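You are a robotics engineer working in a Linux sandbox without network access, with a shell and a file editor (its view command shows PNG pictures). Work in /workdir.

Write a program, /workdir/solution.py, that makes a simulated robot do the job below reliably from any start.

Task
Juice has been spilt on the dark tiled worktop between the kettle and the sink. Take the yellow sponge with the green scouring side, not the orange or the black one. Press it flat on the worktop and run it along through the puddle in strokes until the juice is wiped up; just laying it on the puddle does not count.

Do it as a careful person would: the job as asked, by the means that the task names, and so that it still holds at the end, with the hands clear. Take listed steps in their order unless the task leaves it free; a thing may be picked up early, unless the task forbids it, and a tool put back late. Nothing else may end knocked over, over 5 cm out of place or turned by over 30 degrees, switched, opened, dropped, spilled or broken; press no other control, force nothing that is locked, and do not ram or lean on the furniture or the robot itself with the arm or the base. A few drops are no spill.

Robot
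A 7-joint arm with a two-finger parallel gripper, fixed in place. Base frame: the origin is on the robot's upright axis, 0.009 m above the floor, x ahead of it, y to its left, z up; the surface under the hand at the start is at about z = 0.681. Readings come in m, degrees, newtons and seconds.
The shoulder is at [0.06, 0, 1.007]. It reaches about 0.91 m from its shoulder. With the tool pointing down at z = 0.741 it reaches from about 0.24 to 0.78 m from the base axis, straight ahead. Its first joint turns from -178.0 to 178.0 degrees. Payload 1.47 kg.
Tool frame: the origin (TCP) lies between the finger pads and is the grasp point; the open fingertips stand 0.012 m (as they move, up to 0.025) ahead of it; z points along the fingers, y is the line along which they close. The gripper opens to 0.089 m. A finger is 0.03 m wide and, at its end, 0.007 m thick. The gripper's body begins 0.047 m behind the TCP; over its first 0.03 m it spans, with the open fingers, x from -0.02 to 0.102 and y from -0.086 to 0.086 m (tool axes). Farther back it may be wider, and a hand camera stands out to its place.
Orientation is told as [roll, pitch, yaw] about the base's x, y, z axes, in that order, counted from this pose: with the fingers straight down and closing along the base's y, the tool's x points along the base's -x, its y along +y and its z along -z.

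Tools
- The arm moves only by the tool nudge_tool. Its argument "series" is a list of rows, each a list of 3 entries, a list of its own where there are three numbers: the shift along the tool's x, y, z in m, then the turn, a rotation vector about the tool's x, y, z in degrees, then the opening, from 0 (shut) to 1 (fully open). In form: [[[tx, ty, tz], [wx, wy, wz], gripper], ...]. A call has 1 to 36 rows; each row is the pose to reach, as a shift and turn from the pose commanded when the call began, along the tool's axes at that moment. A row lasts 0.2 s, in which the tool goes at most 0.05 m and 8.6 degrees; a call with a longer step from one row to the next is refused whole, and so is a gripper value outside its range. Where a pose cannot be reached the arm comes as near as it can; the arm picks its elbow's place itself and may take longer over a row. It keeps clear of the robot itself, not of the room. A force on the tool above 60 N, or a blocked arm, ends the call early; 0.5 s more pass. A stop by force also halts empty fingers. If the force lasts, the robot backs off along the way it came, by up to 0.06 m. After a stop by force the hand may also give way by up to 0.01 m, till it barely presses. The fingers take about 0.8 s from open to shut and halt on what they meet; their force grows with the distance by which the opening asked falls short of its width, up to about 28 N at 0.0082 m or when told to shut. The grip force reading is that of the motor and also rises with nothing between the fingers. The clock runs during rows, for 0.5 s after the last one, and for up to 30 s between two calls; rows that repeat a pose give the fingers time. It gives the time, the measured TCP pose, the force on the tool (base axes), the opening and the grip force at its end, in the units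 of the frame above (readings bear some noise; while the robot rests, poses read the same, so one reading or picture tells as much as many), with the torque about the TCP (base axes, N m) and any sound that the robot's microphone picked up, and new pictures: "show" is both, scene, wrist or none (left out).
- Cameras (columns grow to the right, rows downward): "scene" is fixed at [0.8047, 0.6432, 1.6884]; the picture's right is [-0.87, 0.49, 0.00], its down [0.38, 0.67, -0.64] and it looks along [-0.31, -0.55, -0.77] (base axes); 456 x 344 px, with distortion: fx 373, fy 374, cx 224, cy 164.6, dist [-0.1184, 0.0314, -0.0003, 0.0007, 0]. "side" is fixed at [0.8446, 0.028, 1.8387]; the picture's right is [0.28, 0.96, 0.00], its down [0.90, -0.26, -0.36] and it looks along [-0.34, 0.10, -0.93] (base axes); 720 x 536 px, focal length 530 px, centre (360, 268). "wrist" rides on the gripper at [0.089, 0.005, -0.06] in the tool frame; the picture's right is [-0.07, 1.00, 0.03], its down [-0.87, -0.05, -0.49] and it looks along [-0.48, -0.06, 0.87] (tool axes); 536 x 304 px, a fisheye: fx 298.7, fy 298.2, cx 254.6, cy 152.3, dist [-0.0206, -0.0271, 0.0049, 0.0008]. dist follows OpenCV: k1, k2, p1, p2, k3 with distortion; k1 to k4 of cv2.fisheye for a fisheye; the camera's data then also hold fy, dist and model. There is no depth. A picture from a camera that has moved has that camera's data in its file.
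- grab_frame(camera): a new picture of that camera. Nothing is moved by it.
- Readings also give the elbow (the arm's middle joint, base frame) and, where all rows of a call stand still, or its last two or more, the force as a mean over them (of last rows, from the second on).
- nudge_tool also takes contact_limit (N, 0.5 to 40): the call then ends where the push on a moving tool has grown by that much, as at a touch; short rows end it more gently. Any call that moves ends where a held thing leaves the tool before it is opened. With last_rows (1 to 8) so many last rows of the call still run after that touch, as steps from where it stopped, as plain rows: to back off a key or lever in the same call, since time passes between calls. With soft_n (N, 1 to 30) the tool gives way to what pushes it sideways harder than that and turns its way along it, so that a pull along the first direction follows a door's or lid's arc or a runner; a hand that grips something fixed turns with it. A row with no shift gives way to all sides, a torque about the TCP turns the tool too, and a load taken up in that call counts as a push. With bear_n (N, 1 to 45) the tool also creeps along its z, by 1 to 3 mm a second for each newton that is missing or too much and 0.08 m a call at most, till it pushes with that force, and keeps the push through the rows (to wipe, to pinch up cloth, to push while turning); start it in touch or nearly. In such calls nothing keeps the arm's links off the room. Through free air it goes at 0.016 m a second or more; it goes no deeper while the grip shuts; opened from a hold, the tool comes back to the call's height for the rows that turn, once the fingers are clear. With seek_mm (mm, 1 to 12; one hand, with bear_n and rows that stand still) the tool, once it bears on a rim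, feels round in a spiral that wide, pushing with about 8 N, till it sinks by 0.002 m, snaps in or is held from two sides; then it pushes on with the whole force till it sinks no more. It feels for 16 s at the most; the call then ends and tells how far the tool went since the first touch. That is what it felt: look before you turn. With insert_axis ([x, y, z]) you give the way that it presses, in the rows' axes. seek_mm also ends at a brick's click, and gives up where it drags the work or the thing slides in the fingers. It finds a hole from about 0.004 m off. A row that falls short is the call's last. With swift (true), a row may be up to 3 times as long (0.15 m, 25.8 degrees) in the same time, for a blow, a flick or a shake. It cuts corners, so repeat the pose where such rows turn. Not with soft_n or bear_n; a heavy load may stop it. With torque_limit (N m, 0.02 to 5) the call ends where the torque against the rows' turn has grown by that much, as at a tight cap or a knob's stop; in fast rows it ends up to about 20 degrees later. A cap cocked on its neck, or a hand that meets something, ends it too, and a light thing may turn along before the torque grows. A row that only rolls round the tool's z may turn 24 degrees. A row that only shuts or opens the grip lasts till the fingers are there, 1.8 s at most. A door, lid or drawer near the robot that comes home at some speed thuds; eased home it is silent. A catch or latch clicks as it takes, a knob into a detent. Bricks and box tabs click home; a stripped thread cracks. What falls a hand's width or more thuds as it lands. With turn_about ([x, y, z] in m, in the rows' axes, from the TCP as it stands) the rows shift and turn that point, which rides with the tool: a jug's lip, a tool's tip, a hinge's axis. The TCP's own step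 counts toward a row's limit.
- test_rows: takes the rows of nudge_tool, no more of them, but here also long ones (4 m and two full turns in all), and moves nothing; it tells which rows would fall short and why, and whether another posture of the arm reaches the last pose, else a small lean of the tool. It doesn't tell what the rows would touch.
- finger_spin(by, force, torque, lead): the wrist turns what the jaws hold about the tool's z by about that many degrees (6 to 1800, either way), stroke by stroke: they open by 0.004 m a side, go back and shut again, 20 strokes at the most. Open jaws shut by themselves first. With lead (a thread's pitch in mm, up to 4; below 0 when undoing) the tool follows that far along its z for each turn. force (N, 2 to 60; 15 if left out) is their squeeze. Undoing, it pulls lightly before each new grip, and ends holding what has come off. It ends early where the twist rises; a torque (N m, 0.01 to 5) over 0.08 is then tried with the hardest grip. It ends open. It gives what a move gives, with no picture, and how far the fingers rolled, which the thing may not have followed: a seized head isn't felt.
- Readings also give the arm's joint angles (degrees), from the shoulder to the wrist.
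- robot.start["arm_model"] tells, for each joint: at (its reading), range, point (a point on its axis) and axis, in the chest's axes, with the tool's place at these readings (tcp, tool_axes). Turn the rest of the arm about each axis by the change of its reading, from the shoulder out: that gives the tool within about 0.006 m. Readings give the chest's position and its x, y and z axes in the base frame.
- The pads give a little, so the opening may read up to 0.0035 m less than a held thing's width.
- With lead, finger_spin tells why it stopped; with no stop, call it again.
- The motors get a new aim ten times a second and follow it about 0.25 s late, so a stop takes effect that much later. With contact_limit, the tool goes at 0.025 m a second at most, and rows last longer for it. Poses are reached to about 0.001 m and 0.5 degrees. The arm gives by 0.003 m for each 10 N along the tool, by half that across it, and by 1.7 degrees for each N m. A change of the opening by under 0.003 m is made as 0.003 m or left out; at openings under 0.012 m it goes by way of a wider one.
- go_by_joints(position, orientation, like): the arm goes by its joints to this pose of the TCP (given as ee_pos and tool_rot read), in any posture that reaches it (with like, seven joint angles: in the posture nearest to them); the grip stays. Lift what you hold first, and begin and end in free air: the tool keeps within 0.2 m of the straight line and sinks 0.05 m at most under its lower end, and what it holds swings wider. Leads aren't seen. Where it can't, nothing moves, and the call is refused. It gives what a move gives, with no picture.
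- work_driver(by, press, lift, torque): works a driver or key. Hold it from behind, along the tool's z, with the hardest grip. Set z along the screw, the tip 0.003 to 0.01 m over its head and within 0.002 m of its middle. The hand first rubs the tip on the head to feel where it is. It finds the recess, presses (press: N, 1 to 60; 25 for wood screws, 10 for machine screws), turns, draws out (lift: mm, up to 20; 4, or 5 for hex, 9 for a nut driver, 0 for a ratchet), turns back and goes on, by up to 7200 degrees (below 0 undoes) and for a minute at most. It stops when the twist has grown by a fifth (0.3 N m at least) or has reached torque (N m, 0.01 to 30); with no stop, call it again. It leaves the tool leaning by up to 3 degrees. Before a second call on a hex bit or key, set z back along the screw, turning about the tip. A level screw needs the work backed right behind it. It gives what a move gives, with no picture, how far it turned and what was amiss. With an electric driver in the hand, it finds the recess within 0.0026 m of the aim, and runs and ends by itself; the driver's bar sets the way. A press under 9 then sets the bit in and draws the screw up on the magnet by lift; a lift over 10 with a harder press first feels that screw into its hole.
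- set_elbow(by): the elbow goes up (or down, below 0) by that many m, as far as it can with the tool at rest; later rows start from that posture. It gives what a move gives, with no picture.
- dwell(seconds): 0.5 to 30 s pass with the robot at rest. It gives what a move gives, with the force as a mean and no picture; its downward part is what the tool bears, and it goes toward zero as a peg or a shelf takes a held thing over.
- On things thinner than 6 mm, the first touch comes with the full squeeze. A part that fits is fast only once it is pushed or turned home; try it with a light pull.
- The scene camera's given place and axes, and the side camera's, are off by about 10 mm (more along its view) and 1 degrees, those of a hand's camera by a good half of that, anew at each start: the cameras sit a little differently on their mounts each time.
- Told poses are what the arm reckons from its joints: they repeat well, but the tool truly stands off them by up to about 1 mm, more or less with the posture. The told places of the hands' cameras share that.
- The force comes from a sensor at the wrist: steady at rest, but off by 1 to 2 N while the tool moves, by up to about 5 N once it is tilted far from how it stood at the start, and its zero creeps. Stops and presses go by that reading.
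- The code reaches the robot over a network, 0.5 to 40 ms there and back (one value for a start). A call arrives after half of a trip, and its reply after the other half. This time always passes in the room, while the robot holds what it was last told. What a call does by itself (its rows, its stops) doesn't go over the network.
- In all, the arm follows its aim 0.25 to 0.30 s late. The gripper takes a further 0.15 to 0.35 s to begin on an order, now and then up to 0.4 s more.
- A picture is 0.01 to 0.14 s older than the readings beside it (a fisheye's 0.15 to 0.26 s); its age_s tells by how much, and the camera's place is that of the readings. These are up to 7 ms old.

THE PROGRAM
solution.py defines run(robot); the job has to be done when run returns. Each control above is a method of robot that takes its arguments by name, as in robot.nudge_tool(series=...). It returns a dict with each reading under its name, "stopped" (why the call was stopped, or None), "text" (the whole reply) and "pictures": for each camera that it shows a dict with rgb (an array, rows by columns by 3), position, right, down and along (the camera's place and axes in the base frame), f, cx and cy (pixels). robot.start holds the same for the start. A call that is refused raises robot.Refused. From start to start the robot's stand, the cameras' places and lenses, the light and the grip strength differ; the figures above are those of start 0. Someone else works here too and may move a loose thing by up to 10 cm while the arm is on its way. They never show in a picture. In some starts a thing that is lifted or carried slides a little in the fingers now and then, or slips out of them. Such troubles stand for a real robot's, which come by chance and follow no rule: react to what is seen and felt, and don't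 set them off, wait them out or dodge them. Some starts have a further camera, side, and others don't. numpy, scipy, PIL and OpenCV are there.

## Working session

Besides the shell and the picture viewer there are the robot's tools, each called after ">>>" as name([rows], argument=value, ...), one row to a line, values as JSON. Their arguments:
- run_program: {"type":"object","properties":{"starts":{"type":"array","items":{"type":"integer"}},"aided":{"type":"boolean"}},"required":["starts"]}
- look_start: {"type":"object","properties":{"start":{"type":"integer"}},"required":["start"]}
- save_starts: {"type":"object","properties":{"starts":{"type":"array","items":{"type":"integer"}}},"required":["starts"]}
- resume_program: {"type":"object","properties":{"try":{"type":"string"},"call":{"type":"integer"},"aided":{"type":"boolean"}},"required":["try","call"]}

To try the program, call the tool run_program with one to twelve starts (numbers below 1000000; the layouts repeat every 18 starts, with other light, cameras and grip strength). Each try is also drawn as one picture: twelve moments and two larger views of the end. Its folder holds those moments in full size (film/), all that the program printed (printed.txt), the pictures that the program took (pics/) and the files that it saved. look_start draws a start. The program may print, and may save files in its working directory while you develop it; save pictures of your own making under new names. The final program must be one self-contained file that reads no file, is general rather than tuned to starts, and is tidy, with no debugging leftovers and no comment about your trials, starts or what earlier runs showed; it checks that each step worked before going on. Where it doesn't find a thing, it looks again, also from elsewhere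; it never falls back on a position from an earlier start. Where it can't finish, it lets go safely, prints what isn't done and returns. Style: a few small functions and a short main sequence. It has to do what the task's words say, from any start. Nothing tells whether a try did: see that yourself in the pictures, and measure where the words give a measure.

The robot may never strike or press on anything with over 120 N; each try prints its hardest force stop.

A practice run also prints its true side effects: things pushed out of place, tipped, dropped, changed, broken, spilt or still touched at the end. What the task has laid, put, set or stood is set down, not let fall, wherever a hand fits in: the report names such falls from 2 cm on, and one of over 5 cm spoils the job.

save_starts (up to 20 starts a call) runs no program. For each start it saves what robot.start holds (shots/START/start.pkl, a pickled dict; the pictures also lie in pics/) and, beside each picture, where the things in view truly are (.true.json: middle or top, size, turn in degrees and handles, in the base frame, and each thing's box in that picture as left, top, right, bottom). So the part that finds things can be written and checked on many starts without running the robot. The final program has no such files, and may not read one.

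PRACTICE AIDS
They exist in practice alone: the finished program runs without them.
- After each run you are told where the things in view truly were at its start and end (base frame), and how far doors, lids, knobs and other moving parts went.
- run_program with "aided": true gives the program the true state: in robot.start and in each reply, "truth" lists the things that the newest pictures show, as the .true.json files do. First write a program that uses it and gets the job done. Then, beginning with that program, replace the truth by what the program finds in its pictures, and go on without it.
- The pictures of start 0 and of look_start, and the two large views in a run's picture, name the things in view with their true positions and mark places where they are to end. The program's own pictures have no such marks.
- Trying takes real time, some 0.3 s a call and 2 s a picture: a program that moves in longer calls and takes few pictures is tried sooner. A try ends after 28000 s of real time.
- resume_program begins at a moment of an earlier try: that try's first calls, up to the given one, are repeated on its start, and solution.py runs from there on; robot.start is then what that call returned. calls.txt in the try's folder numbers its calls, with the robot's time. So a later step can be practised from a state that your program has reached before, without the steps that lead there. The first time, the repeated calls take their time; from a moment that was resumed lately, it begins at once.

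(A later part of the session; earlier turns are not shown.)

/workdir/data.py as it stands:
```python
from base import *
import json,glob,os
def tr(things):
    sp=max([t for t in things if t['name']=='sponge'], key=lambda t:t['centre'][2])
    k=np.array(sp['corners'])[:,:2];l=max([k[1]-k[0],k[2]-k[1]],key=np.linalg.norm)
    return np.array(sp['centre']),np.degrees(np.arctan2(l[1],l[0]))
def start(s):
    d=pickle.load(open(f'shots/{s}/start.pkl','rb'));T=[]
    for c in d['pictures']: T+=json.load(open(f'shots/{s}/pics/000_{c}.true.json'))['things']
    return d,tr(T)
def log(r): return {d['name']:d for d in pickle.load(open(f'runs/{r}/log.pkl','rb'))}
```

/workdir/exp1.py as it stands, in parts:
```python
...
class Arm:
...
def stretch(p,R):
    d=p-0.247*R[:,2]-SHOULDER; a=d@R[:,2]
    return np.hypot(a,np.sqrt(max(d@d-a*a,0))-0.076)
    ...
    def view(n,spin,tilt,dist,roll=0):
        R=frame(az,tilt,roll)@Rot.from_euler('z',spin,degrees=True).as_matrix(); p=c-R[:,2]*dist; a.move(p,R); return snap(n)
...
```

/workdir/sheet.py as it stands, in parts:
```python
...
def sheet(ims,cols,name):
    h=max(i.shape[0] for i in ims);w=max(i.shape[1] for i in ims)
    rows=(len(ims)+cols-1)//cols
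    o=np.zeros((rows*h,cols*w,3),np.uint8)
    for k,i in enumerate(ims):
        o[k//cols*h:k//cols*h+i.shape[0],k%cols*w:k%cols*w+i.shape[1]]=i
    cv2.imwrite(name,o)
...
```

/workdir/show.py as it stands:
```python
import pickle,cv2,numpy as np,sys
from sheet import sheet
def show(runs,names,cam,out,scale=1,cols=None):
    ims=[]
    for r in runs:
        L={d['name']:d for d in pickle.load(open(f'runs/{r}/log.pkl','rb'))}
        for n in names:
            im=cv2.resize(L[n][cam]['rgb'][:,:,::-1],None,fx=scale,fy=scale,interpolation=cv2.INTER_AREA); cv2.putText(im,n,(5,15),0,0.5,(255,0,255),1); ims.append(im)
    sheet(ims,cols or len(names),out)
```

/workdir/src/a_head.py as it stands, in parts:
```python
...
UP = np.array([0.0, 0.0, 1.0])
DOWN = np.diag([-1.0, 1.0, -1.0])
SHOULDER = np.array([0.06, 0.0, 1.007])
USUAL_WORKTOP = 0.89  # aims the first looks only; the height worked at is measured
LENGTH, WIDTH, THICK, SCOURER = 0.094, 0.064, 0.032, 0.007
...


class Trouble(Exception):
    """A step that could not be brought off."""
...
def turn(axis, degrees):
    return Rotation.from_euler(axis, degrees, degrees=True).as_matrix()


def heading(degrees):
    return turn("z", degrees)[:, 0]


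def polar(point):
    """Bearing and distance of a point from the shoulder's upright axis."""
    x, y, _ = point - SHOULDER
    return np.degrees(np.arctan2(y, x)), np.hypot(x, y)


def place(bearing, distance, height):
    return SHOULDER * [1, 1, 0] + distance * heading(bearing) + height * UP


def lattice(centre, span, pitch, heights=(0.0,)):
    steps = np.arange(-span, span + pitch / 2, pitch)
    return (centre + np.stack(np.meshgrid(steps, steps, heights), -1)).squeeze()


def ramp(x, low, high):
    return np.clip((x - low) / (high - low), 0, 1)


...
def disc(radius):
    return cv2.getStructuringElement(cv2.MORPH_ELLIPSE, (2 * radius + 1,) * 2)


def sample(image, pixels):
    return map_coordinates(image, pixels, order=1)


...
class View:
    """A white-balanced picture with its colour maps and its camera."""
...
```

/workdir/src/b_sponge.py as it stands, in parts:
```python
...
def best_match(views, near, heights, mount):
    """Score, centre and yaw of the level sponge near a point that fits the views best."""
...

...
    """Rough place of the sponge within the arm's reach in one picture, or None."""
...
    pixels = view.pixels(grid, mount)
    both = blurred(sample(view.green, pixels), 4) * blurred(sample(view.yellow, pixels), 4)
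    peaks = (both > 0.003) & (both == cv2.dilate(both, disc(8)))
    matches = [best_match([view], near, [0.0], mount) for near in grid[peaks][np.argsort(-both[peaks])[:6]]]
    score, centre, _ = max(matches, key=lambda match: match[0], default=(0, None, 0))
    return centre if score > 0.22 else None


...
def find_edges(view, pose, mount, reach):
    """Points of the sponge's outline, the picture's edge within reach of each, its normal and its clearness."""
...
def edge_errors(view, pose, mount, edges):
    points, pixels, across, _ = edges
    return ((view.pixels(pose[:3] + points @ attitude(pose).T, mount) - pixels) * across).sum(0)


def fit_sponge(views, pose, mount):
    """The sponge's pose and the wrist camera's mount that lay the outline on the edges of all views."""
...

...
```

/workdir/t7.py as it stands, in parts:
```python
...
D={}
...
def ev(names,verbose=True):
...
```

```bash
cd /workdir && python - <<'EOF'
s=open('src/b_sponge.py').read()
i=s.index('def agreement')
s=s[:i]+'''def agreement(view, pose, mount, tolerance):
    """The share of the outline's long or short sides, whichever is less, that lies where the pose puts it."""
    points, _, _, clearness = edges = find_edges(view, pose, mount, 3 * tolerance)
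    right = (clearness > 0.15) & (abs(edge_errors(view, pose, mount, edges)) < tolerance)
    short = abs(points[:, 1]) < WIDTH / 2
    return min(right[side].mean() for side in (short, ~short))
'''
open('src/b_sponge.py','w').write(s)
s=open('src/a_head.py').read()
s=s.replace('''from collections import namedtuple
''','').replace('''OPEN = 0.089

Puddle = namedtuple("Puddle", "centre points")
''','''OPEN, GRIP = 0.089, 0.037
TRAVEL_HEIGHT = 1.21
WIPING_FORCE = 7.0
''')
open('src/a_head.py','w').write(s)
EOF
cat > src/c_juice.py <<'EOF'


# ---------------------------------------------------------------- finding the juice

def spot_puddle(view, mount):
    """Rough middle of the largest juice-coloured patch within reach that has dark tiles round it, or None."""
    grid = lattice(place(0, 0, USUAL_WORKTOP), 0.85, 0.004)
    pixels = view.pixels(grid, mount)
    red, grey = sample(view.rgb[0], pixels), sample(view.grey, pixels)
    wet = cv2.morphologyEx(np.uint8(sample(view.juice, pixels) > 0.5), cv2.MORPH_CLOSE, disc(1))
    count, labels = cv2.connectedComponents(cv2.morphologyEx(wet, cv2.MORPH_OPEN, disc(5)))
    for patch in sorted((labels == k for k in range(1, count)), key=np.sum, reverse=True):
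        ring = (cv2.dilate(np.uint8(patch), disc(8)) > cv2.dilate(np.uint8(patch), disc(3))) & (red > 0)
        tiles = grey[ring] * (red[ring] < 0.9 * np.median(red[patch]))
        if patch.sum() > 150 and tiles.sum() > 0.5 * ring.sum() and polar(grid[patch].mean(0))[1] < 0.78:
            return grid[patch].mean(0)
    return None


def wet_points(view, puddle, sponge, mount):
    """The points of the worktop about the puddle that show juice; the sponge lying beside it gives the height."""
    grid = lattice(np.r_[puddle[:2], sponge[2] - THICK / 2], 0.13, 0.002)
    on_sponge = (abs((grid - sponge[:3]) @ turn("z", sponge[3])) < [LENGTH / 2 + 0.02, WIDTH / 2 + 0.02, 1]).all(-1)
    about = np.linalg.norm((grid - puddle)[..., :2], axis=-1) < 0.13
    wet = (sample(view.juice, view.pixels(grid, mount)) > 0.5) & about & ~on_sponge
    return grid[cv2.morphologyEx(np.uint8(wet), cv2.MORPH_OPEN, disc(1)) > 0]
EOF
cat > src/d_arm.py <<'EOF'


# ---------------------------------------------------------------- the arm

def tool_frame(bearing, tilt, roll=0.0, spin=0.0):
    """Tool axes with the fingers slanting outward along a bearing and the camera on the outer side."""
    return turn("z", bearing) @ turn("x", roll) @ turn("y", -tilt) @ np.diag([1.0, -1.0, -1.0]) @ turn("z", spin)


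def blend(first, second, share):
    return first @ Rotation.from_rotvec(share * Rotation.from_matrix(first.T @ second).as_rotvec()).as_matrix()


def reachable(position, axes):
    """Whether the wrist, which sits behind and beside the tool's axis, is within the arm's stretch."""
    flange = position - 0.247 * axes[:, 2] - SHOULDER
    return np.hypot(flange @ axes[:, 2], np.linalg.norm(np.cross(flange, axes[:, 2])) - 0.076) < 0.645


class Arm:
    """The robot with its latest readings, the opening asked for and the wrist camera's measured mount."""

    def __init__(self, robot):
        self.robot, self.width, self.mount = robot, OPEN, np.zeros(6)
        self.read(robot.start)

    def read(self, reply):
        self.position = np.array(reply["ee_pos"])
        self.axes = turn("xyz", reply["tool_rot"]) @ DOWN
        self.support = reply["wrist_force"][2]
        self.holding = self.width < WIDTH and reply["gripper_force"] > 2 and reply["opening"] > GRIP / 2
        return reply

    def follow(self, poses, **options):
        """Go through poses of position, axes and opening. Only a move that feels its way may end early."""
        for first in range(0, len(poses), 36):
            rows = [[(self.axes.T @ (position - self.position)).tolist(),
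                     Rotation.from_matrix(self.axes.T @ axes).as_rotvec(degrees=True).tolist(), width / OPEN]
                    for position, axes, width in poses[first:first + 36]]
            self.width = rows[-1][2] * OPEN
            stopped = self.read(self.robot.nudge_tool(series=rows, **options))["stopped"]
            if stopped and "contact_limit" in options:
                return
            if stopped:
                raise Trouble(stopped)

    def move(self, position, axes=None, width=None, step=0.04, **options):
        axes = self.axes if axes is None else axes
        angle = np.degrees(Rotation.from_matrix(self.axes.T @ axes).magnitude())
        count = int(max(np.linalg.norm(position - self.position) / step, angle / 7.5)) + 1
        self.follow([(self.position + share * (position - self.position), blend(self.axes, axes, share), width or self.width)
                     for share in np.arange(1, count + 1) / count], **options)

    def swing(self, position, axes):
        """Go to a pose in free air by the joints, ending with the elbow up."""
        angles = Rotation.from_matrix(axes @ DOWN).as_euler("xyz", degrees=True).tolist()
        like = [float(polar(position)[0]), 0, 0, 100, 0, 50, 0]
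        stopped = self.read(self.robot.go_by_joints(position=position.tolist(), orientation=angles, like=like))["stopped"]
        if stopped:
            raise Trouble(stopped)
        self.read(self.robot.set_elbow(by=0.1))

    def picture(self, camera):
        return View(self.robot.grab_frame(camera=camera)["pictures"][camera])

    def settled_picture(self):
        self.read(self.robot.dwell(seconds=0.5))
        return self.picture("wrist")

    def look_at(self, point, distance, tilt, roll=0.0, spin=0.0):
        axes = tool_frame(polar(point)[0], tilt, roll, spin)
        self.move(point - distance * axes[:, 2], axes)
        return self.settled_picture()


def press(arm, unloaded, newtons, lowest):
    """Go down in small steps till the surface bears the force or the lowest height is reached; gives the force."""
    for _ in range(40):
        if arm.support - unloaded >= newtons or arm.position[2] <= lowest:
            break
        arm.move(arm.position - 0.002 * UP)
    return arm.support - unloaded


def set_down(arm):
    """Lower the held sponge till it lies on what is under it, and open."""
    unloaded, lowest = arm.support, arm.position[2] - 0.1
    arm.move(arm.position - 0.1 * UP, step=0.005, contact_limit=2.5)
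    press(arm, unloaded, 2.5, lowest)
    let_go(arm)


def let_go(arm):
    arm.move(arm.position, width=OPEN)
    arm.move(arm.position + 0.04 * UP, step=0.02)


def withdraw(arm):
    """Bring the empty hand up and in, over the height of the tap."""
    if arm.holding:
        set_down(arm)
    elif arm.position[2] < USUAL_WORKTOP + 0.1:
        let_go(arm)
    bearing, distance = polar(arm.position)
    arm.move(place(bearing, min(distance, 0.58), TRAVEL_HEIGHT), width=OPEN)


# ---------------------------------------------------------------- looking

def search(arm, spot, name):
    """Find a thing with the wrist camera: where the fixed cameras see it, else all along the worktop."""
    withdraw(arm)
    hints = (spot(arm.picture(camera), np.zeros(6)) for camera in arm.robot.start["pictures"] if camera != "wrist")
    sweep = (place(bearing, 0.76, 0) for bearing in (0, 35, 70, -35, -70))
    for hint in chain(hints, sweep):
        if hint is not None:
            bearing, distance = polar(hint)
            arm.swing(place(bearing, np.clip(distance - 0.22, 0.45, 0.6), TRAVEL_HEIGHT), tool_frame(bearing, 42))
            found = spot(arm.settled_picture(), arm.mount)
            if found is not None:
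                return found
    raise Trouble(f"{name} was not found")


def measure_sponge(arm, near, side):
    """The sponge's pose from four wrist pictures, taken from the side that is away from the tap."""
    views = [arm.look_at(near, 0.22, 42)]
    near = spot_sponge(views[0], arm.mount)
    if near is None:
        raise Trouble("the sponge is not where it was")
    views.append(arm.look_at(near, 0.12, 30, -35 * side, -30 * side))
    score, centre, yaw = best_match(views, near, np.arange(-0.04, 0.041, 0.008), arm.mount)
    if score < 0.2:
        raise Trouble("the sponge moved between two looks")
    views += [arm.look_at(centre, 0.13, 42, -15 * side, -75 * side), arm.look_at(centre, 0.12, 35)]
    pose, mount = fit_sponge(views, np.r_[centre, yaw, 0, 0], arm.mount)
    dbg("fit", round(score, 2), pose.round(4).tolist(), mount.round(4).tolist(), [round(float(agreement(view, pose, mount, 2)), 2) for view in views])
    if min(agreement(view, pose, mount, 2) for view in views) < 0.3:
        raise Trouble("the pictures of the sponge disagree")
    arm.mount = mount
    return pose


# ---------------------------------------------------------------- taking the sponge

def grip_point(centre, axes, width, depth):
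    """The TCP's place that sets the fingertips beside the sponge's middle, reaching depth below its top."""
    ahead = np.sqrt(0.055 ** 2 - (width / 2 - 0.009) ** 2) - 0.03
    corner = 0.015 * abs(axes[2, 0]) + (width / 2 + 0.007) * abs(axes[2, 1])
    return centre + UP * (THICK / 2 - depth + corner) - ahead * axes[:, 2]


def plan_entry(pose, side):
    """Tool axes that straddle the sponge as squarely as the reach allows, and whether they are quite square.

    Leaning the hand is dear toward the tap, which is opposite to side; a side of 0 means open space.
    """
    bearing = polar(pose[:3])[0]
    offset = (pose[3] - bearing + 90) % 180 - 90
    way, left, options = np.sign(offset), heading(bearing + 90), []
    for skew, roll, tilt in product(np.arange(0, min(abs(offset), 22) + 0.1, 2), range(0, 30, 2), range(14, 46, 2)):
        axes = tool_frame(bearing + offset - way * skew, tilt, -way * roll)
        if reachable(grip_point(pose[:3], axes, OPEN, 0.029) + 0.03 * UP, axes):
            lean = side * axes[:, 2] @ left
            cost = (skew / 12) ** 2 + (roll / 5) ** 2 + (tilt / 20 - 1) ** 2 + (lean / (0.06 if lean > 0 else 0.2)) ** 2
            options.append((cost, axes, skew == roll == 0, (round(offset), skew, roll, tilt, round(lean, 2))))
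    if not options:
        raise Trouble("the sponge is out of reach")
    dbg("entry", min(options, key=lambda option: option[0])[3])
    return min(options, key=lambda option: option[0])[1:3]


def square_up(arm, centre, depth):
    """Turn the sponge between the open jaws till it points away from the shoulder, narrowing them as it comes round."""
    frames = [tool_frame(polar(centre)[0], tilt) for tilt in range(20, 46)]
    square = next((axes for axes in frames if reachable(grip_point(centre, axes, WIDTH, depth) + 0.04 * UP, axes)), frames[-1])
    poses = []
    for share in np.arange(1, 15) / 14:
        axes, width = blend(arm.axes, square, share), OPEN - 0.023 * ramp(share, 0.5, 1)
        poses.append((grip_point(centre, axes, width, 0.029 + share * (depth - 0.029)), axes, width))
    arm.follow(poses)


def grasp(arm, pose, depth, side=0):
    """Take the sponge by its long sides. Gives the force reading of the free hand."""
    centre = pose[:3]
    axes, square = plan_entry(pose, side)
    target = grip_point(centre, axes, GRIP, depth) if square else grip_point(centre, axes, OPEN, 0.029)
    arm.move(grip_point(centre, axes, OPEN, -0.016) - 0.015 * heading(polar(centre)[0]), axes)
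    check = agreement(arm.settled_picture(), pose, arm.mount, 4)
    dbg("check", check)
    if check < 0.25:
        raise Trouble("the sponge moved before it was taken")
    unloaded = arm.support
    arm.move(grip_point(centre, axes, OPEN, -0.002), axes)
    arm.move(target, axes, step=0.01, contact_limit=4)
    if arm.position[2] > target[2] + 0.008:
        raise Trouble("the fingers met something beside the sponge")
    if not square:
        square_up(arm, centre, depth)
    arm.move(grip_point(centre, arm.axes, GRIP, depth), width=GRIP)
    arm.move(arm.position)
    if not arm.holding:
        raise Trouble("the fingers closed on nothing")
    return unloaded


def bring_sponge(arm, pose, rest, side):
    """Carry the sponge low, round the back of the sink, and lay it at the resting spot."""
    grasp(arm, pose, 0.026, side)
    arm.move(arm.position + 0.03 * UP, step=0.01)
    (start, distance), (end, _) = polar(arm.position), polar(rest)
    height, tilt = arm.position[2], np.degrees(np.arccos(-arm.axes[2, 2]))
    for bearing in np.linspace(start, end, 4):
        arm.move(place(bearing, distance, height), tool_frame(bearing, tilt), step=0.03)
        if not arm.holding:
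            raise Trouble("the sponge slipped out of the fingers")
    arm.move(np.r_[grip_point(rest, arm.axes, GRIP, 0)[:2], height], step=0.03)
    set_down(arm)


# ---------------------------------------------------------------- wiping

def strokes(wet, bearing):
    """Ends of overlapping strokes along a bearing that run right through the wet points."""
    axes = turn("z", bearing)
    along, across, height = (wet @ axes).T
    for lane in np.linspace(across.min(), across.max(), int(np.ptp(across) / 0.03) + 2):
        within = along[abs(across - lane) < WIDTH / 2]
        if len(within):
            middle, half = (within.min() + within.max()) / 2, max(np.ptp(within) / 2 + 0.01, 0.05)
            yield axes @ [middle + half, lane, height[0]], axes @ [middle - half, lane, height[0]]


def wipe(arm, pose, wet, rest):
    """Press the sponge flat, run it to and fro through the wet points, slide it to the resting spot and let go."""
    unloaded = grasp(arm, pose, 0.022)
    bearing = polar(wet.mean(0))[0]
    axes = tool_frame(bearing, np.degrees(np.arccos(-arm.axes[2, 2])))
    lowest = grip_point(pose[:3], axes, GRIP, THICK - 0.005)[2]

    def slide(point):
        arm.move(np.r_[grip_point(point, axes, GRIP, 0)[:2], arm.position[2]], axes, step=0.02)

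    for far, near in strokes(wet, bearing):
        if press(arm, unloaded, WIPING_FORCE, lowest) < 2 or not arm.holding:
            let_go(arm)
            raise Trouble("the sponge is not pressed on the worktop")
        for end in (far, near, far):
            slide(end)
    slide(rest)
    arm.move(arm.position + 0.004 * UP)
    let_go(arm)


# ---------------------------------------------------------------- the job

def clean_up(arm):
    """Fetch the sponge and wipe till no juice shows; after any mishap look for the sponge anew."""
    puddle = search(arm, spot_puddle, "the puddle")
    near = search(arm, spot_sponge, "the yellow sponge")
    side = np.sign(polar(puddle)[0] - polar(near)[0])
    rest = puddle + turn("z", polar(puddle)[0]) @ [0.07, -0.155 * side, THICK / 2]
    for _ in range(12):
        try:
            pose = measure_sponge(arm, near, side)
            if np.linalg.norm((pose[:3] - rest)[:2]) > 0.05:
                bring_sponge(arm, pose, rest, side)
            else:
                wet = wet_points(arm.look_at(puddle, 0.17, 28), puddle, pose, arm.mount)
                dbg("wet", len(wet))
                if not len(wet):
                    return
                wipe(arm, pose, wet, rest)
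            near = rest
        except Trouble as trouble:
            print("Looking again:", trouble)
            near = search(arm, spot_sponge, "the yellow sponge")
    raise Trouble("juice is still left")


def run(robot):
    arm = Arm(robot)
    try:
        clean_up(arm)
        print("The juice is wiped up.")
    except (Trouble, robot.Refused) as trouble:
        print("The juice is not wiped up:", trouble)
    try:
        withdraw(arm)
    except (Trouble, robot.Refused) as trouble:
        print("The hand is not drawn back:", trouble)
EOF
cat > src/z_dbg.py <<'EOF'


_out = []
def dbg(*a):
    if not _out: _out.append(open("out.txt", "w"))
    print(*a, file=_out[0], flush=True)
_read = Arm.read
def _logged(self, reply):
    import sys
    _read(self, reply)
    f, names = sys._getframe(1), []
    while f and f.f_code.co_name != "run":
        if f.f_code.co_name not in ("follow", "move", "clean_up"): names.append(f.f_code.co_name)
        f = f.f_back
    dbg("/".join(names[::-1])[:34], reply["clock"], "b%.1f r%.3f z%.4f" % (*polar(self.position), self.position[2]), np.round(reply["joint angles"]).astype(int).tolist(), reply["wrist_force"], reply["opening"], reply["gripper_force"], (reply["stopped"] or "")[:160], "SHORT" if "short" in reply["text"] else "")
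    return reply
Arm.read = _logged
EOF
sed -i 's/from itertools import product/from itertools import chain, product/' src/a_head.py
python - <<'EOF'
s=open('/workdir/src/b_sponge.py').read()
s=s.replace('def spot_sponge(view, height, mount=np.zeros(6)):','def spot_sponge(view, mount):').replace('grid = lattice(place(0, 0, height), 0.92, 0.005)','grid = lattice(place(0, 0, USUAL_WORKTOP + THICK), 0.92, 0.005)')
open('/workdir/src/b_sponge.py','w').write(s)
EOF
cat > build.sh <<'EOF'
#!/bin/sh
cd /workdir; cat src/a_head.py src/b_sponge.py src/c_juice.py src/d_arm.py src/z_dbg.py > solution.py; cp solution.py sol.py
EOF
chmod +x build.sh; ./build.sh; sed -i 's/spot_sponge(vs\[0\],0.92)/spot_sponge(vs[0],np.zeros(6))/; s/agreement(v,x,m)/agreement(v,x,m,2)/; s/round(agreement(V\[.pre.\],x+\[d,d,0,0,0,0\],m,3),2)/round(float(agreement(V["pre"],x+[d,d,0,0,0,0],m,4)),2)/' t7.py
python -c "
from t7 import *
ev(['v0','v4','v1','v3'])
import time
for r in runs:
    L,V=D[r]; c,yaw=data.tr(L['v0']['truth_wrist']); t=time.time(); plan_entry(np.r_[c,yaw,0,0],1); print(round(time.time()-t,1),end=' ')
    c2,y2=data.tr(L['w0']['truth_wrist']); p=spot_puddle(V['pud'],np.zeros(6)); print(p*100,len(wet_points(V['pud'],p,np.r_[c2,y2,0,0],np.zeros(6)))*.04)
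"; cat out.txt; wc -l solution.py
```

```text
007_start3 0.45 [-8.8 -2.8  3.  -0.2] [-0.9 -1.2 -0.7  0.  -0.1  1.8] [ 2.8 -5.2 -2.4] [100.   55.6  85.2  91.7] 0.9 pre [0.5, 0.0, 0.0, 0.0] w [-0.2 -0.2 -0.2 -0.1]
007_start6 0.53 [ 4.3 -5.6 -1.   2.6] [ 0.9 -1.1  0.1 -0.1  0.5 -0.5] [-0.4  3.3  4.8] [83.3 92.6 92.6 91.7] 0.9 pre [0.5, 0.5, 0.0, 0.0] w [ 0.6 -1.  -0.9 -0.6]
007_start0 0.51 [-0.  -4.   2.  -5.4] [0.1 0.1 0.3 0.1 0.7 0.1] [-6.7 -0.7 -0.7] [ 66.7 100.   92.6  66.7] 0.9 pre [0.94, 0.33, 0.0, 0.0] w [ 0.1 -0.2 -0.5 -0.4]
007_start16 0.5 [ 0.1 -1.4 -6.   0.4] [ 0.1 -0.2  0.1 -0.1  4.5 -3.6] [3.1 1.7 9.1] [ 83.3 100.  100.   50. ] 0.9 pre [0.5, 0.22, 0.06, 0.0] w [-0.4  0.3  0.1  0.2]
007_start7 0.43 [-0.1  8.2  7.  -3.6] [-0.  -0.1 -0.7 -0.5 -0.3  0.8] [ 1.3  1.6 15.2] [100.  100.  100.   77.8] 0.9 pre [0.5, 0.22, 0.0, 0.0] w [-0.5  0.4  0.6 -0.1]
007_start15 0.43 [ 4.4  4.1 -9.   6.9] [ 0.2  0.7  0.1  0.3 -0.2  0.5] [2.8 3.1 9.7] [94.4 92.6 58.3 75. ] 1.0 pre [0.67, 0.25, 0.0, 0.0] w [ 2.1  3.4  3.8 -0.1]
['v0', 'v4', 'v1', 'v3'] mean [ 0.1 -0.3 -0.1 -0.1  0.8 -0.2] sd [0.5 0.7 0.4 0.2 1.7 1.7] max [0.9 1.2 0.7 0.5]
0.2 [ 63.1 -21.8  89. ] 127.24000000000001
0.2 [70.8 -4.9 89. ] 136.28
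0.2 [52.8 43.4 89. ] 152.56
0.2 [70.4 -8.1 89. ] 139.96
0.2 [59.8 26.8 89. ] 176.12
0.2 [71.3 -4.8 89. ] 13.64
entry (-73, np.float64(22.0), 12, 40, np.float64(-0.4))
entry (67, np.float64(22.0), 16, 24, np.float64(0.11))
entry (65, np.float64(20.0), 10, 16, np.float64(0.08))
entry (-23, np.float64(8.0), 2, 30, np.float64(-0.1))
entry (-66, np.float64(20.0), 6, 34, np.float64(-0.34))
entry (49, np.float64(22.0), 10, 30, np.float64(0.09))
529 solution.py
```

```bash
cd /workdir && python -c "
from t7 import *
from sheet import sheet
ims=[]
for r in ['007_start7','007_start15','007_start0']:
    L,V=D[r]
    for n in ('pud',):
        v=V[n]; ims+=[v.camera['rgb'][:,:,::-1],v.rgb[::-1].transpose(1,2,0).clip(0,255).astype(np.uint8),cv2.cvtColor((v.juice*255).astype(np.uint8),cv2.COLOR_GRAY2BGR)]
sheet(ims,3,'v1.png')
"
```

```text
(no output)
```

View /workdir/v1.png

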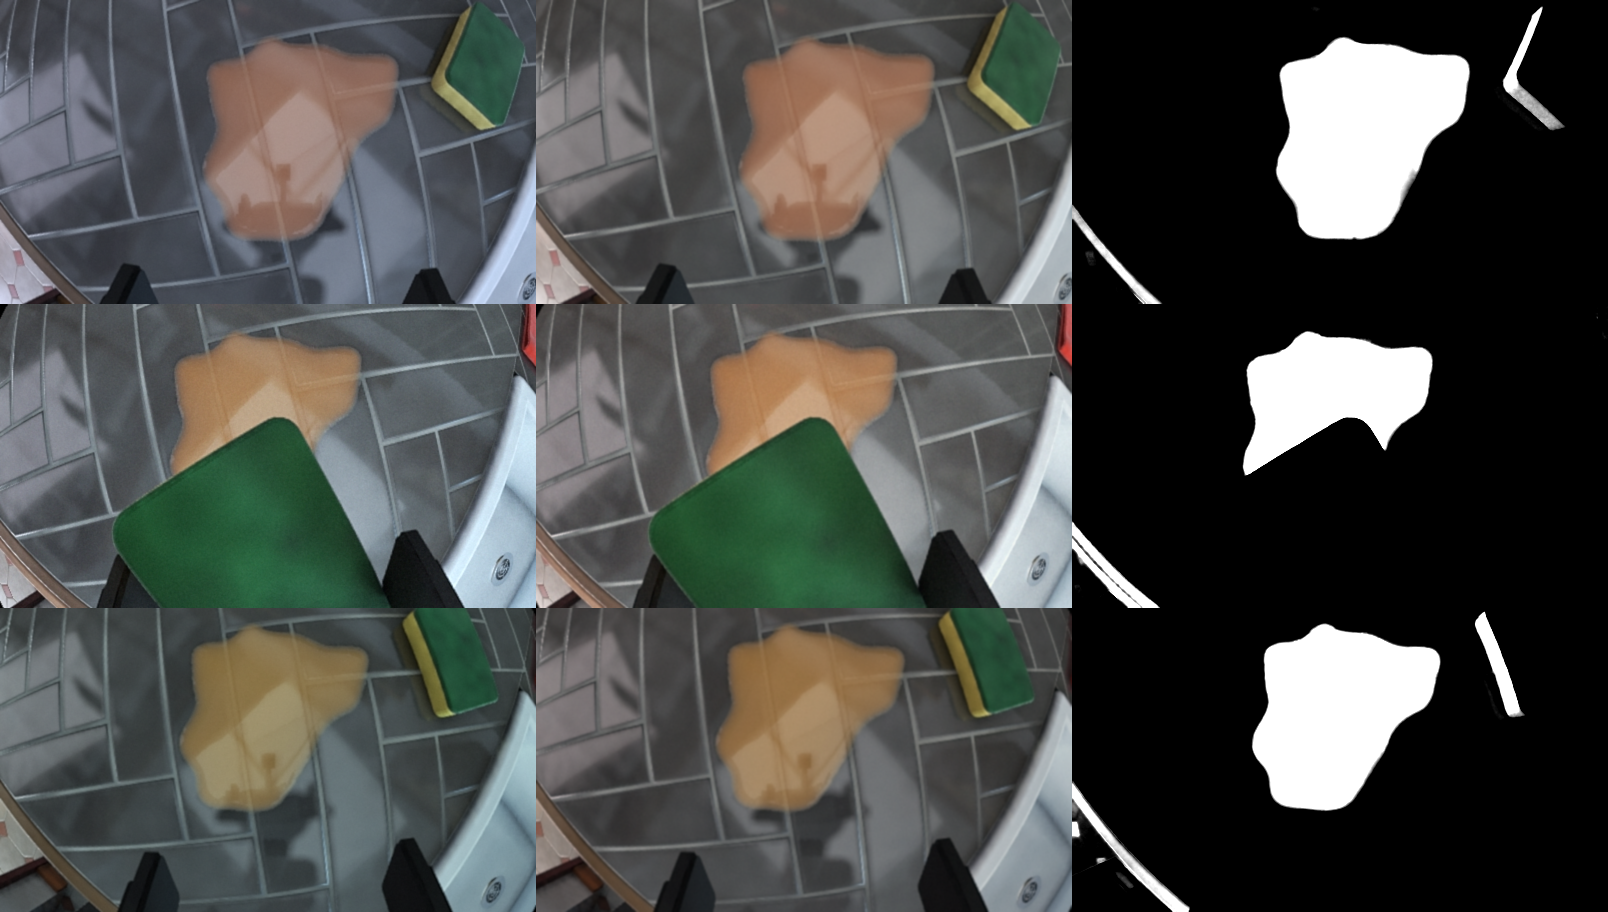

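```bash
cd /workdir && python -c "
from show import show
show(['007_start15','007_start0','007_start3','007_start6','007_start7'],['down','caged','shut','touch','free'],'wrist','v1.png',0.6)
"; for s in 15 3 6 7; do grep -E '^(\[|down|caged|shut|lift|touch|free|w0)' runs/007_start$s/out.txt | sed -E 's/\[[^]]*\] \[[^]]*\] F/F/' | cut -c1-150; done
```

```text
[48.6, 26.0, 8.0, 30.0, 0.08]
down 32.9 F [0.0, -1.1, 1.2] o 0.0888 0.1   ([0.656, -0.568, 0.941], 0.02, 4)
caged 35.9 F [-0.4, -1.2, 1.5] o 0.0664 3.1   ([0.655, -0.566, 0.945], 0.025, -25)
shut 38.3 F [-0.5, -1.2, 2.0] o 0.0444 7.7   ([0.654, -0.565, 0.946], 0.025, -41)
lift 39.7 F [0.1, -0.6, -0.4] o 0.044 7.4   ([0.655, -0.565, 0.978], 0.027, -42)
touch 49.0 F [0.5, -1.0, 1.7] o 0.0444 7.3 stopped in row 8: the force on the tool changed by  ([0.737, -0.22, 0.918], 0.026, -16)
free 51.5 F [0.2, -0.7, -0.5] o 0.0888 0.1   ([0.73, -0.218, 0.959], 0.029, 8)
w0 53.8 F [0.0, -0.5, -0.2] o 0.0888 0.3   ([0.677, -0.199, 1.053], 0.029, 8)
[-73.32, 26.0, 10.0, 38.0, -0.36]
down 36.2 F [2.2, 1.1, 1.4] o 0.0888 0.0   ([0.491, -0.704, 0.942], 0.017, 48)
caged 39.3 F [0.9, 0.5, 1.9] o 0.0656 2.0   ([0.49, -0.705, 0.941], 0.025, 101)
shut 41.3 F [0.8, 0.6, 3.2] o 0.0432 6.9   ([0.491, -0.703, 0.939], 0.028, 109)
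lift 43.2 F [0.9, 0.3, 1.1] o 0.044 5.7   ([0.491, -0.704, 0.969], 0.029, 108)
touch 50.4 F [0.7, 0.2, 2.3] o 0.0436 6.4 stopped in row 7: the force on the tool changed by  ([0.651, -0.404, 0.915], 0.026, -50)
free 52.6 F [0.4, 0.3, 0.7] o 0.0888 0.0   ([0.642, -0.405, 0.911], 0.016, -49)
w0 54.7 F [0.3, 0.4, 1.1] o 0.0888 0.0   ([0.642, -0.405, 0.911], 0.016, -49)
[66.7, 26.0, 16.0, 24.0, 0.07]
down 38.0 F [0.0, -0.3, -0.1] o 0.0887 0.1   ([0.632, -0.577, 0.931], 0.016, 22)
caged 41.0 F [-0.2, -0.9, 2.2] o 0.0673 3.1   ([0.629, -0.576, 0.931], 0.023, -23)
shut 43.2 F [-0.8, -1.1, 2.6] o 0.0452 8.1   ([0.629, -0.575, 0.931], 0.023, -35)
lift 44.6 F [-0.1, 0.3, -0.1] o 0.0447 6.5   ([0.629, -0.575, 0.96], 0.028, -35)
touch 53.1 F [-0.1, -0.4, 1.3] o 0.0447 6.0 stopped in row 6: the force on the tool changed by  ([0.757, -0.22, 0.906], 0.028, -1)
free 56.5 F [0.2, 0.2, -0.8] o 0.0887 0.0   ([0.757, -0.21, 0.9], 0.015, 10)
w0 58.6 F [-0.4, 0.1, -0.1] o 0.0887 0.1   ([0.757, -0.21, 0.9], 0.015, 10)
[-65.54, 20.0, 6.0, 34.0, -0.34]
down 36.4 F [0.0, 0.0, 0.5] o 0.0887 0.0   ([0.842, -0.208, 0.939], 0.016, 100)
caged 39.4 F [0.5, 0.2, 1.3] o 0.0661 3.3   ([0.844, -0.211, 0.938], 0.016, 144)
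shut 41.6 F [0.1, 0.0, 2.8] o 0.0441 8.5   ([0.842, -0.21, 0.939], 0.018, 156)
lift 42.9 F [0.3, -0.1, -0.1] o 0.0435 6.8   ([0.843, -0.21, 0.968], 0.02, 157)
touch 52.6 F [-0.1, 0.1, 1.2] o 0.0435 7.5 stopped in row 8: the force on the tool changed by  ([0.725, 0.153, 0.909], 0.02, -3)
free 55.1 F [0.0, -0.2, -0.3] o 0.0887 0.0   ([0.72, 0.146, 0.907], 0.016, 174)
w0 57.2 F [0.0, 0.1, 0.2] o 0.0887 0.1   ([0.72, 0.146, 0.907], 0.016, 174)
```

View /workdir/v1.png

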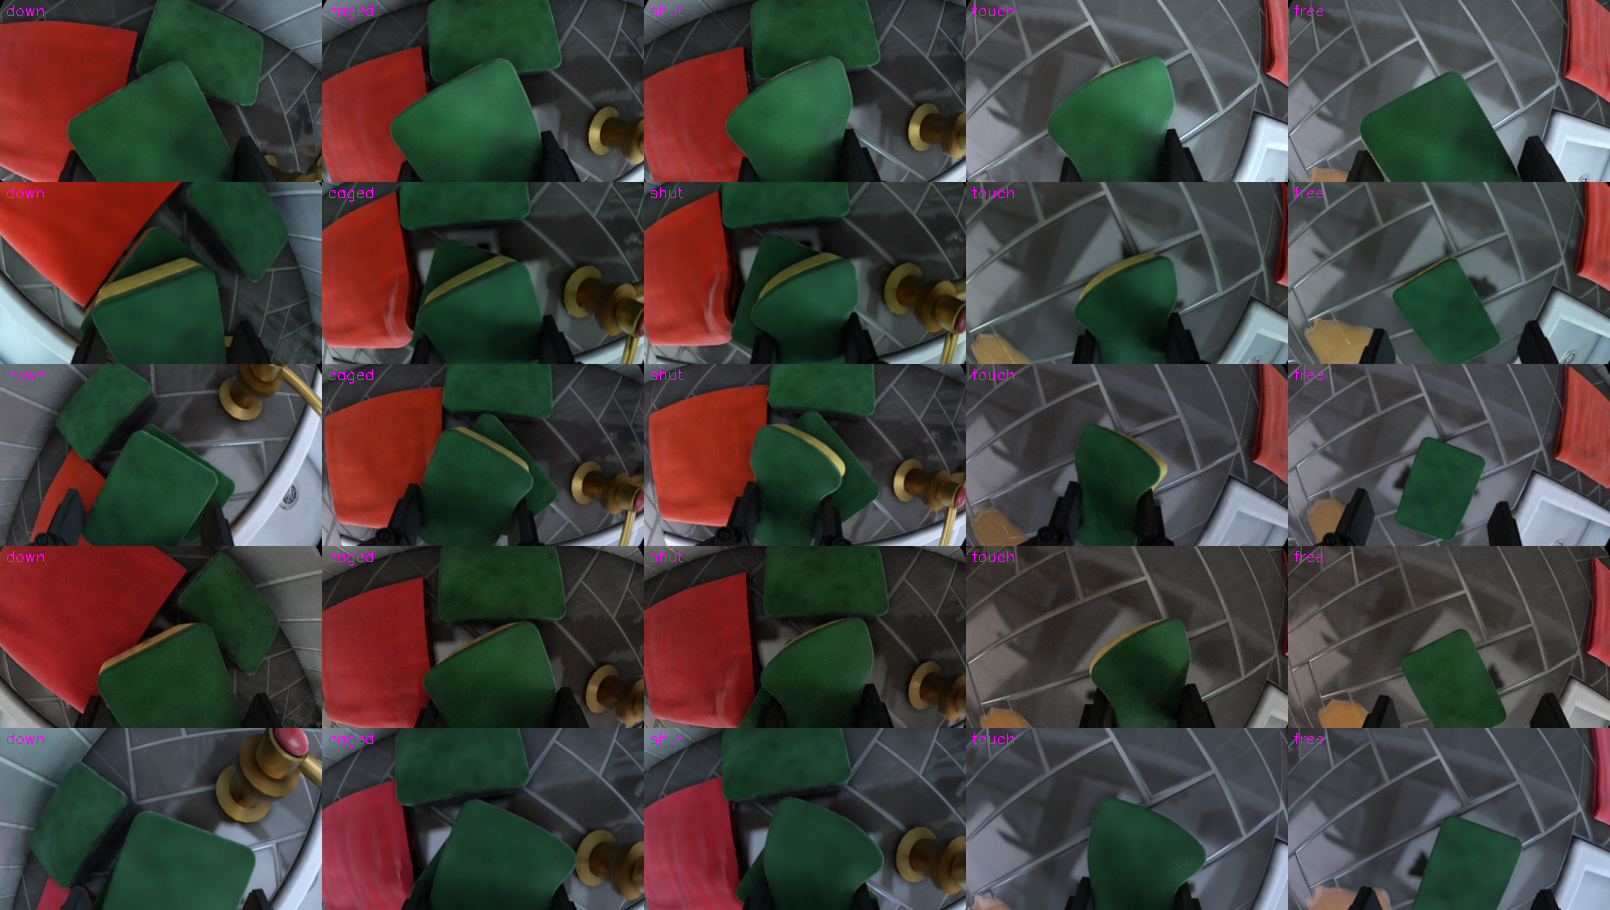

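```bash
cd /workdir && python -c "
from show import show
show(['006_start0','006_start3','006_start6'],['down','shut','lift','touch','free'],'wrist','v1.png',0.6)
"; for s in 0 3 6; do grep -E '^(\[.* .* .* .* |down|shut |lift|touch|free)' runs/006_start$s/out.txt | sed -E 's/\[[^]]*\] \[[^]]*\] F/F/' | cut -c1-150 | head -9; done
```

```text
[65.01 12.    8.   20.    0.19]
down 23.2 F [0.2, -0.1, 0.0] o 0.0889 0.1   ([0.834, 0.006, 0.928], 0.016, 65)
shut 24.9 F [0.0, -0.3, 1.6] o 0.0566 4.1   ([0.834, 0.008, 0.927], 0.018, 61)
shut 26.1 F [-0.4, -0.4, 2.3] o 0.0511 5.5   ([0.835, 0.007, 0.927], 0.019, 60)
shut 27.3 F [-0.4, -0.7, 3.0] o 0.0468 7.3   ([0.835, 0.007, 0.926], 0.02, 61)
shut 29.4 F [-0.5, -0.8, 3.7] o 0.0425 7.6   ([0.835, 0.008, 0.926], 0.02, 60)
lift 30.6 F [0.4, -0.1, -0.1] o 0.0417 5.5   ([0.836, 0.008, 0.944], 0.021, 60)
touch 41.2 F [0.6, 0.1, 1.1] o 0.0421 7.0 stopped in row 7: the force on the tool changed by  ([0.688, 0.342, 0.899], 0.021, 35)
free 44.6 F [0.4, -0.1, 0.1] o 0.0889 0.0   ([0.693, 0.344, 0.897], 0.016, 13)
[-73.32  30.    14.    30.     0.19]
down 22.6 F [1.5, 0.6, 1.2] o 0.0888 0.0   ([0.491, -0.704, 0.942], 0.017, 48)
shut 23.9 F [1.3, 1.4, 3.2] o 0.056 3.0   ([0.493, -0.707, 0.94], 0.021, 54)
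shut 25.6 F [1.2, 1.4, 3.7] o 0.05 4.0   ([0.495, -0.708, 0.939], 0.024, 55)
shut 26.7 F [1.1, 1.7, 3.7] o 0.0452 2.6   ([0.497, -0.708, 0.938], 0.025, 56)
shut 28.7 F [1.0, 1.8, 4.0] o 0.0384 4.1   ([0.498, -0.709, 0.938], 0.026, 57)
lift 30.0 F [1.5, 0.8, 1.2] o 0.0376 2.4   ([0.499, -0.708, 0.953], 0.025, 63)
touch 39.3 F [-0.8, -0.1, 2.1] o 0.0376 2.0 stopped in row 6: the force on the tool changed by  ([0.661, -0.399, 0.912], 0.017, -52)
free 41.5 F [-0.6, -0.1, 0.6] o 0.0888 0.1   ([0.664, -0.388, 0.911], 0.016, 108)
[66.7  16.   16.   24.    0.16]
down 23.6 F [-0.2, -0.3, 0.2] o 0.0887 0.0   ([0.632, -0.577, 0.931], 0.016, 21)
shut 25.2 F [-0.3, 0.3, 1.9] o 0.0563 3.4   ([0.633, -0.578, 0.93], 0.018, 17)
shut 26.2 F [-0.3, 0.1, 2.5] o 0.0513 4.3   ([0.634, -0.578, 0.93], 0.018, 16)
shut 27.2 F [-0.4, 0.2, 2.8] o 0.0473 5.2   ([0.634, -0.579, 0.93], 0.019, 15)
shut 28.4 F [-0.6, 0.2, 2.9] o 0.0415 5.6   ([0.634, -0.581, 0.93], 0.02, 14)
lift 29.7 F [0.1, 0.1, 0.1] o 0.04 1.7   ([0.632, -0.588, 0.944], 0.025, 12)
touch 39.6 F [0.2, 0.4, 1.4] o 0.04 1.7 stopped in row 7: the force on the tool changed by  ([0.753, -0.235, 0.902], 0.021, -10)
free 42.2 F [-0.1, 0.0, 0.4] o 0.0887 0.2   ([0.75, -0.243, 0.9], 0.015, -9)Traceback (most recent call last):
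  File "<string>", line 3, in <module>
    show(['006_start0','006_start3','006_start6'],['down','shut','lift','touch','free'],'wrist','v1.png',0.6)
    ~~~~^^^^^^^^^^^^^^^^^^^^^^^^^^^^^^^^^^^^^^^^^^^^^^^^^^^^^^^^^^^^^^^^^^^^^^^^^^^^^^^^^^^^^^^^^^^^^^^^^^^^^
  File "/workdir/show.py", line 8, in show
    im=cv2.resize(L[n][cam]['rgb'][:,:,::-1],None,fx=scale,fy=scale,interpolation=cv2.INTER_AREA); cv2.putText(im,n,(5,15),0,0.5,(255,0,255),1); ims.append(im)
                  ~~~~^^^^^
KeyError: 'wrist'
```

View /workdir/v1.png

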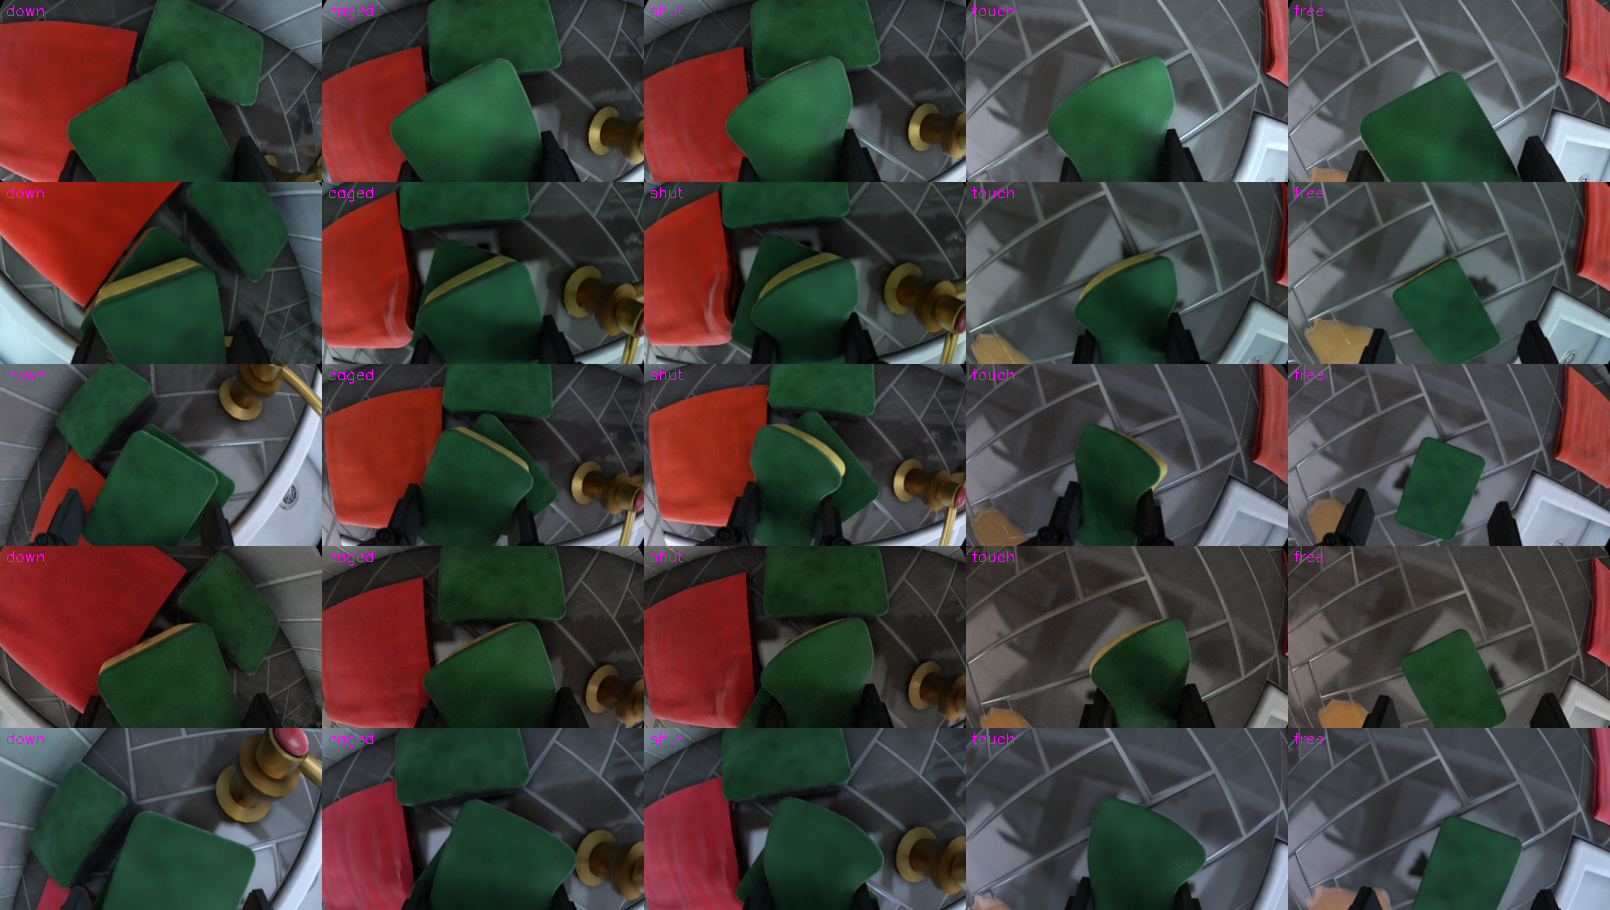

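```bash
cd /workdir && python - <<'EOF'
import pickle,numpy as np
for r in ['007_start0','007_start6','007_start3','007_start15','007_start7','007_start16','006_start0','006_start6']:
    print(r,end=': ')
    for d in pickle.load(open(f'runs/{r}/log.pkl','rb')):
        if d['name'] in('v0','down','caged','lift','turn','over'):
            T=[t for k in d if k.startswith('truth') and d[k] for t in d[k] if t['name']=='sponge']
            seen={tuple(t['centre']):t for t in T}
            def yw(t):
                k=np.array(t['corners'])[:,:2];l=max([k[1]-k[0],k[2]-k[1]],key=np.linalg.norm);return round(np.degrees(np.arctan2(l[1],l[0]))%180)
            low=sorted(seen.values(),key=lambda t:(t['centre'][2]))
            print(d['name'],[(t['centre'],yw(t)) for t in low if t['centre'][2]<0.918][:2],end=' ')
    print()
EOF
python -c "
from show import show
show(['007_start0','007_start6','007_start3','007_start15'],['v3','down','caged','lift','turn'],'wrist','v1.png',0.6)
"
```

```text
007_start0: v0 [([0.84, 0.025, 0.896], 9), ([0.942, 0.022, 0.896], 92)] down [([0.84, 0.025, 0.896], 9), ([0.942, 0.022, 0.896], 92)] caged [([0.942, 0.022, 0.896], 92), ([0.846, 0.026, 0.897], 159)] lift [([0.844, 0.023, 0.896], 170), ([0.942, 0.022, 0.896], 92)] turn [([0.844, 0.023, 0.896], 170), ([0.942, 0.022, 0.896], 92)] over [([0.844, 0.023, 0.896], 170), ([0.942, 0.022, 0.896], 92)] 
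007_start6: v0 [([0.623, -0.566, 0.899], 143), ([0.692, -0.642, 0.899], 45)] down [([0.623, -0.566, 0.899], 143), ([0.692, -0.642, 0.899], 45)] caged [([0.631, -0.556, 0.899], 111), ([0.692, -0.642, 0.899], 45)] lift [([0.629, -0.556, 0.899], 121), ([0.692, -0.642, 0.899], 45)] turn [([0.629, -0.556, 0.899], 121), ([0.692, -0.642, 0.899], 45)] over [([0.629, -0.556, 0.899], 121), ([0.692, -0.642, 0.899], 45)] 
007_start3: v0 [([0.47, -0.716, 0.911], 133), ([0.525, -0.803, 0.911], 36)] down [([0.47, -0.716, 0.911], 133), ([0.525, -0.803, 0.911], 36)] caged [([0.527, -0.803, 0.911], 33), ([0.477, -0.733, 0.914], 170)] lift [([0.472, -0.736, 0.911], 165), ([0.527, -0.803, 0.911], 33)] turn [([0.472, -0.736, 0.911], 165), ([0.527, -0.803, 0.911], 33)] over [([0.472, -0.736, 0.911], 165), ([0.527, -0.803, 0.911], 33)] 
007_start15: v0 [([0.631, -0.562, 0.907], 147), ([0.704, -0.633, 0.907], 50)] down [([0.631, -0.562, 0.907], 147), ([0.704, -0.633, 0.907], 50)] caged [([0.637, -0.546, 0.907], 131), ([0.704, -0.633, 0.907], 50)] lift [([0.639, -0.538, 0.907], 132), ([0.704, -0.633, 0.907], 50)] turn [([0.639, -0.538, 0.907], 132), ([0.704, -0.633, 0.907], 50)] over [([0.639, -0.538, 0.907], 132), ([0.704, -0.633, 0.907], 50)] 
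007_start7: v0 [([0.84, -0.192, 0.907], 1), ([0.941, -0.21, 0.907], 84)] down [([0.84, -0.192, 0.907], 1), ([0.941, -0.21, 0.907], 84)] caged [([0.832, -0.201, 0.907], 38), ([0.941, -0.21, 0.907], 84)] lift [([0.83, -0.202, 0.907], 39), ([0.941, -0.21, 0.907], 84)] turn [([0.83, -0.202, 0.907], 39), ([0.941, -0.21, 0.907], 84)] over [([0.83, -0.202, 0.907], 39), ([0.941, -0.21, 0.907], 84)] 
007_start16: v0 [([0.609, -0.6, 0.912], 142), ([0.676, -0.678, 0.912], 45)] down [([0.609, -0.6, 0.912], 142), ([0.676, -0.678, 0.912], 45)] caged [([0.609, -0.598, 0.912], 145), ([0.676, -0.678, 0.912], 45)] lift [([0.608, -0.599, 0.912], 144), ([0.676, -0.678, 0.912], 45)] turn [([0.608, -0.599, 0.912], 144), ([0.676, -0.678, 0.912], 45)] over [([0.608, -0.599, 0.912], 144), ([0.676, -0.678, 0.912], 45)] 
006_start0: v0 [([0.84, 0.025, 0.896], 9), ([0.942, 0.022, 0.896], 92)] down [([0.84, 0.025, 0.896], 9), ([0.942, 0.022, 0.896], 92)] lift [([0.839, 0.028, 0.896], 8), ([0.942, 0.022, 0.896], 92)] turn [([0.839, 0.028, 0.896], 8), ([0.942, 0.022, 0.896], 92)] over [([0.839, 0.028, 0.896], 8), ([0.942, 0.022, 0.896], 92)] 
006_start6: v0 [([0.623, -0.566, 0.899], 143), ([0.692, -0.642, 0.899], 45)] down [([0.623, -0.566, 0.899], 143), ([0.692, -0.642, 0.899], 45)] lift [([0.624, -0.569, 0.899], 138), ([0.692, -0.642, 0.899], 45)] turn [([0.624, -0.569, 0.899], 138), ([0.692, -0.642, 0.899], 45)] over [([0.624, -0.569, 0.899], 138), ([0.692, -0.642, 0.899], 45)] 
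```

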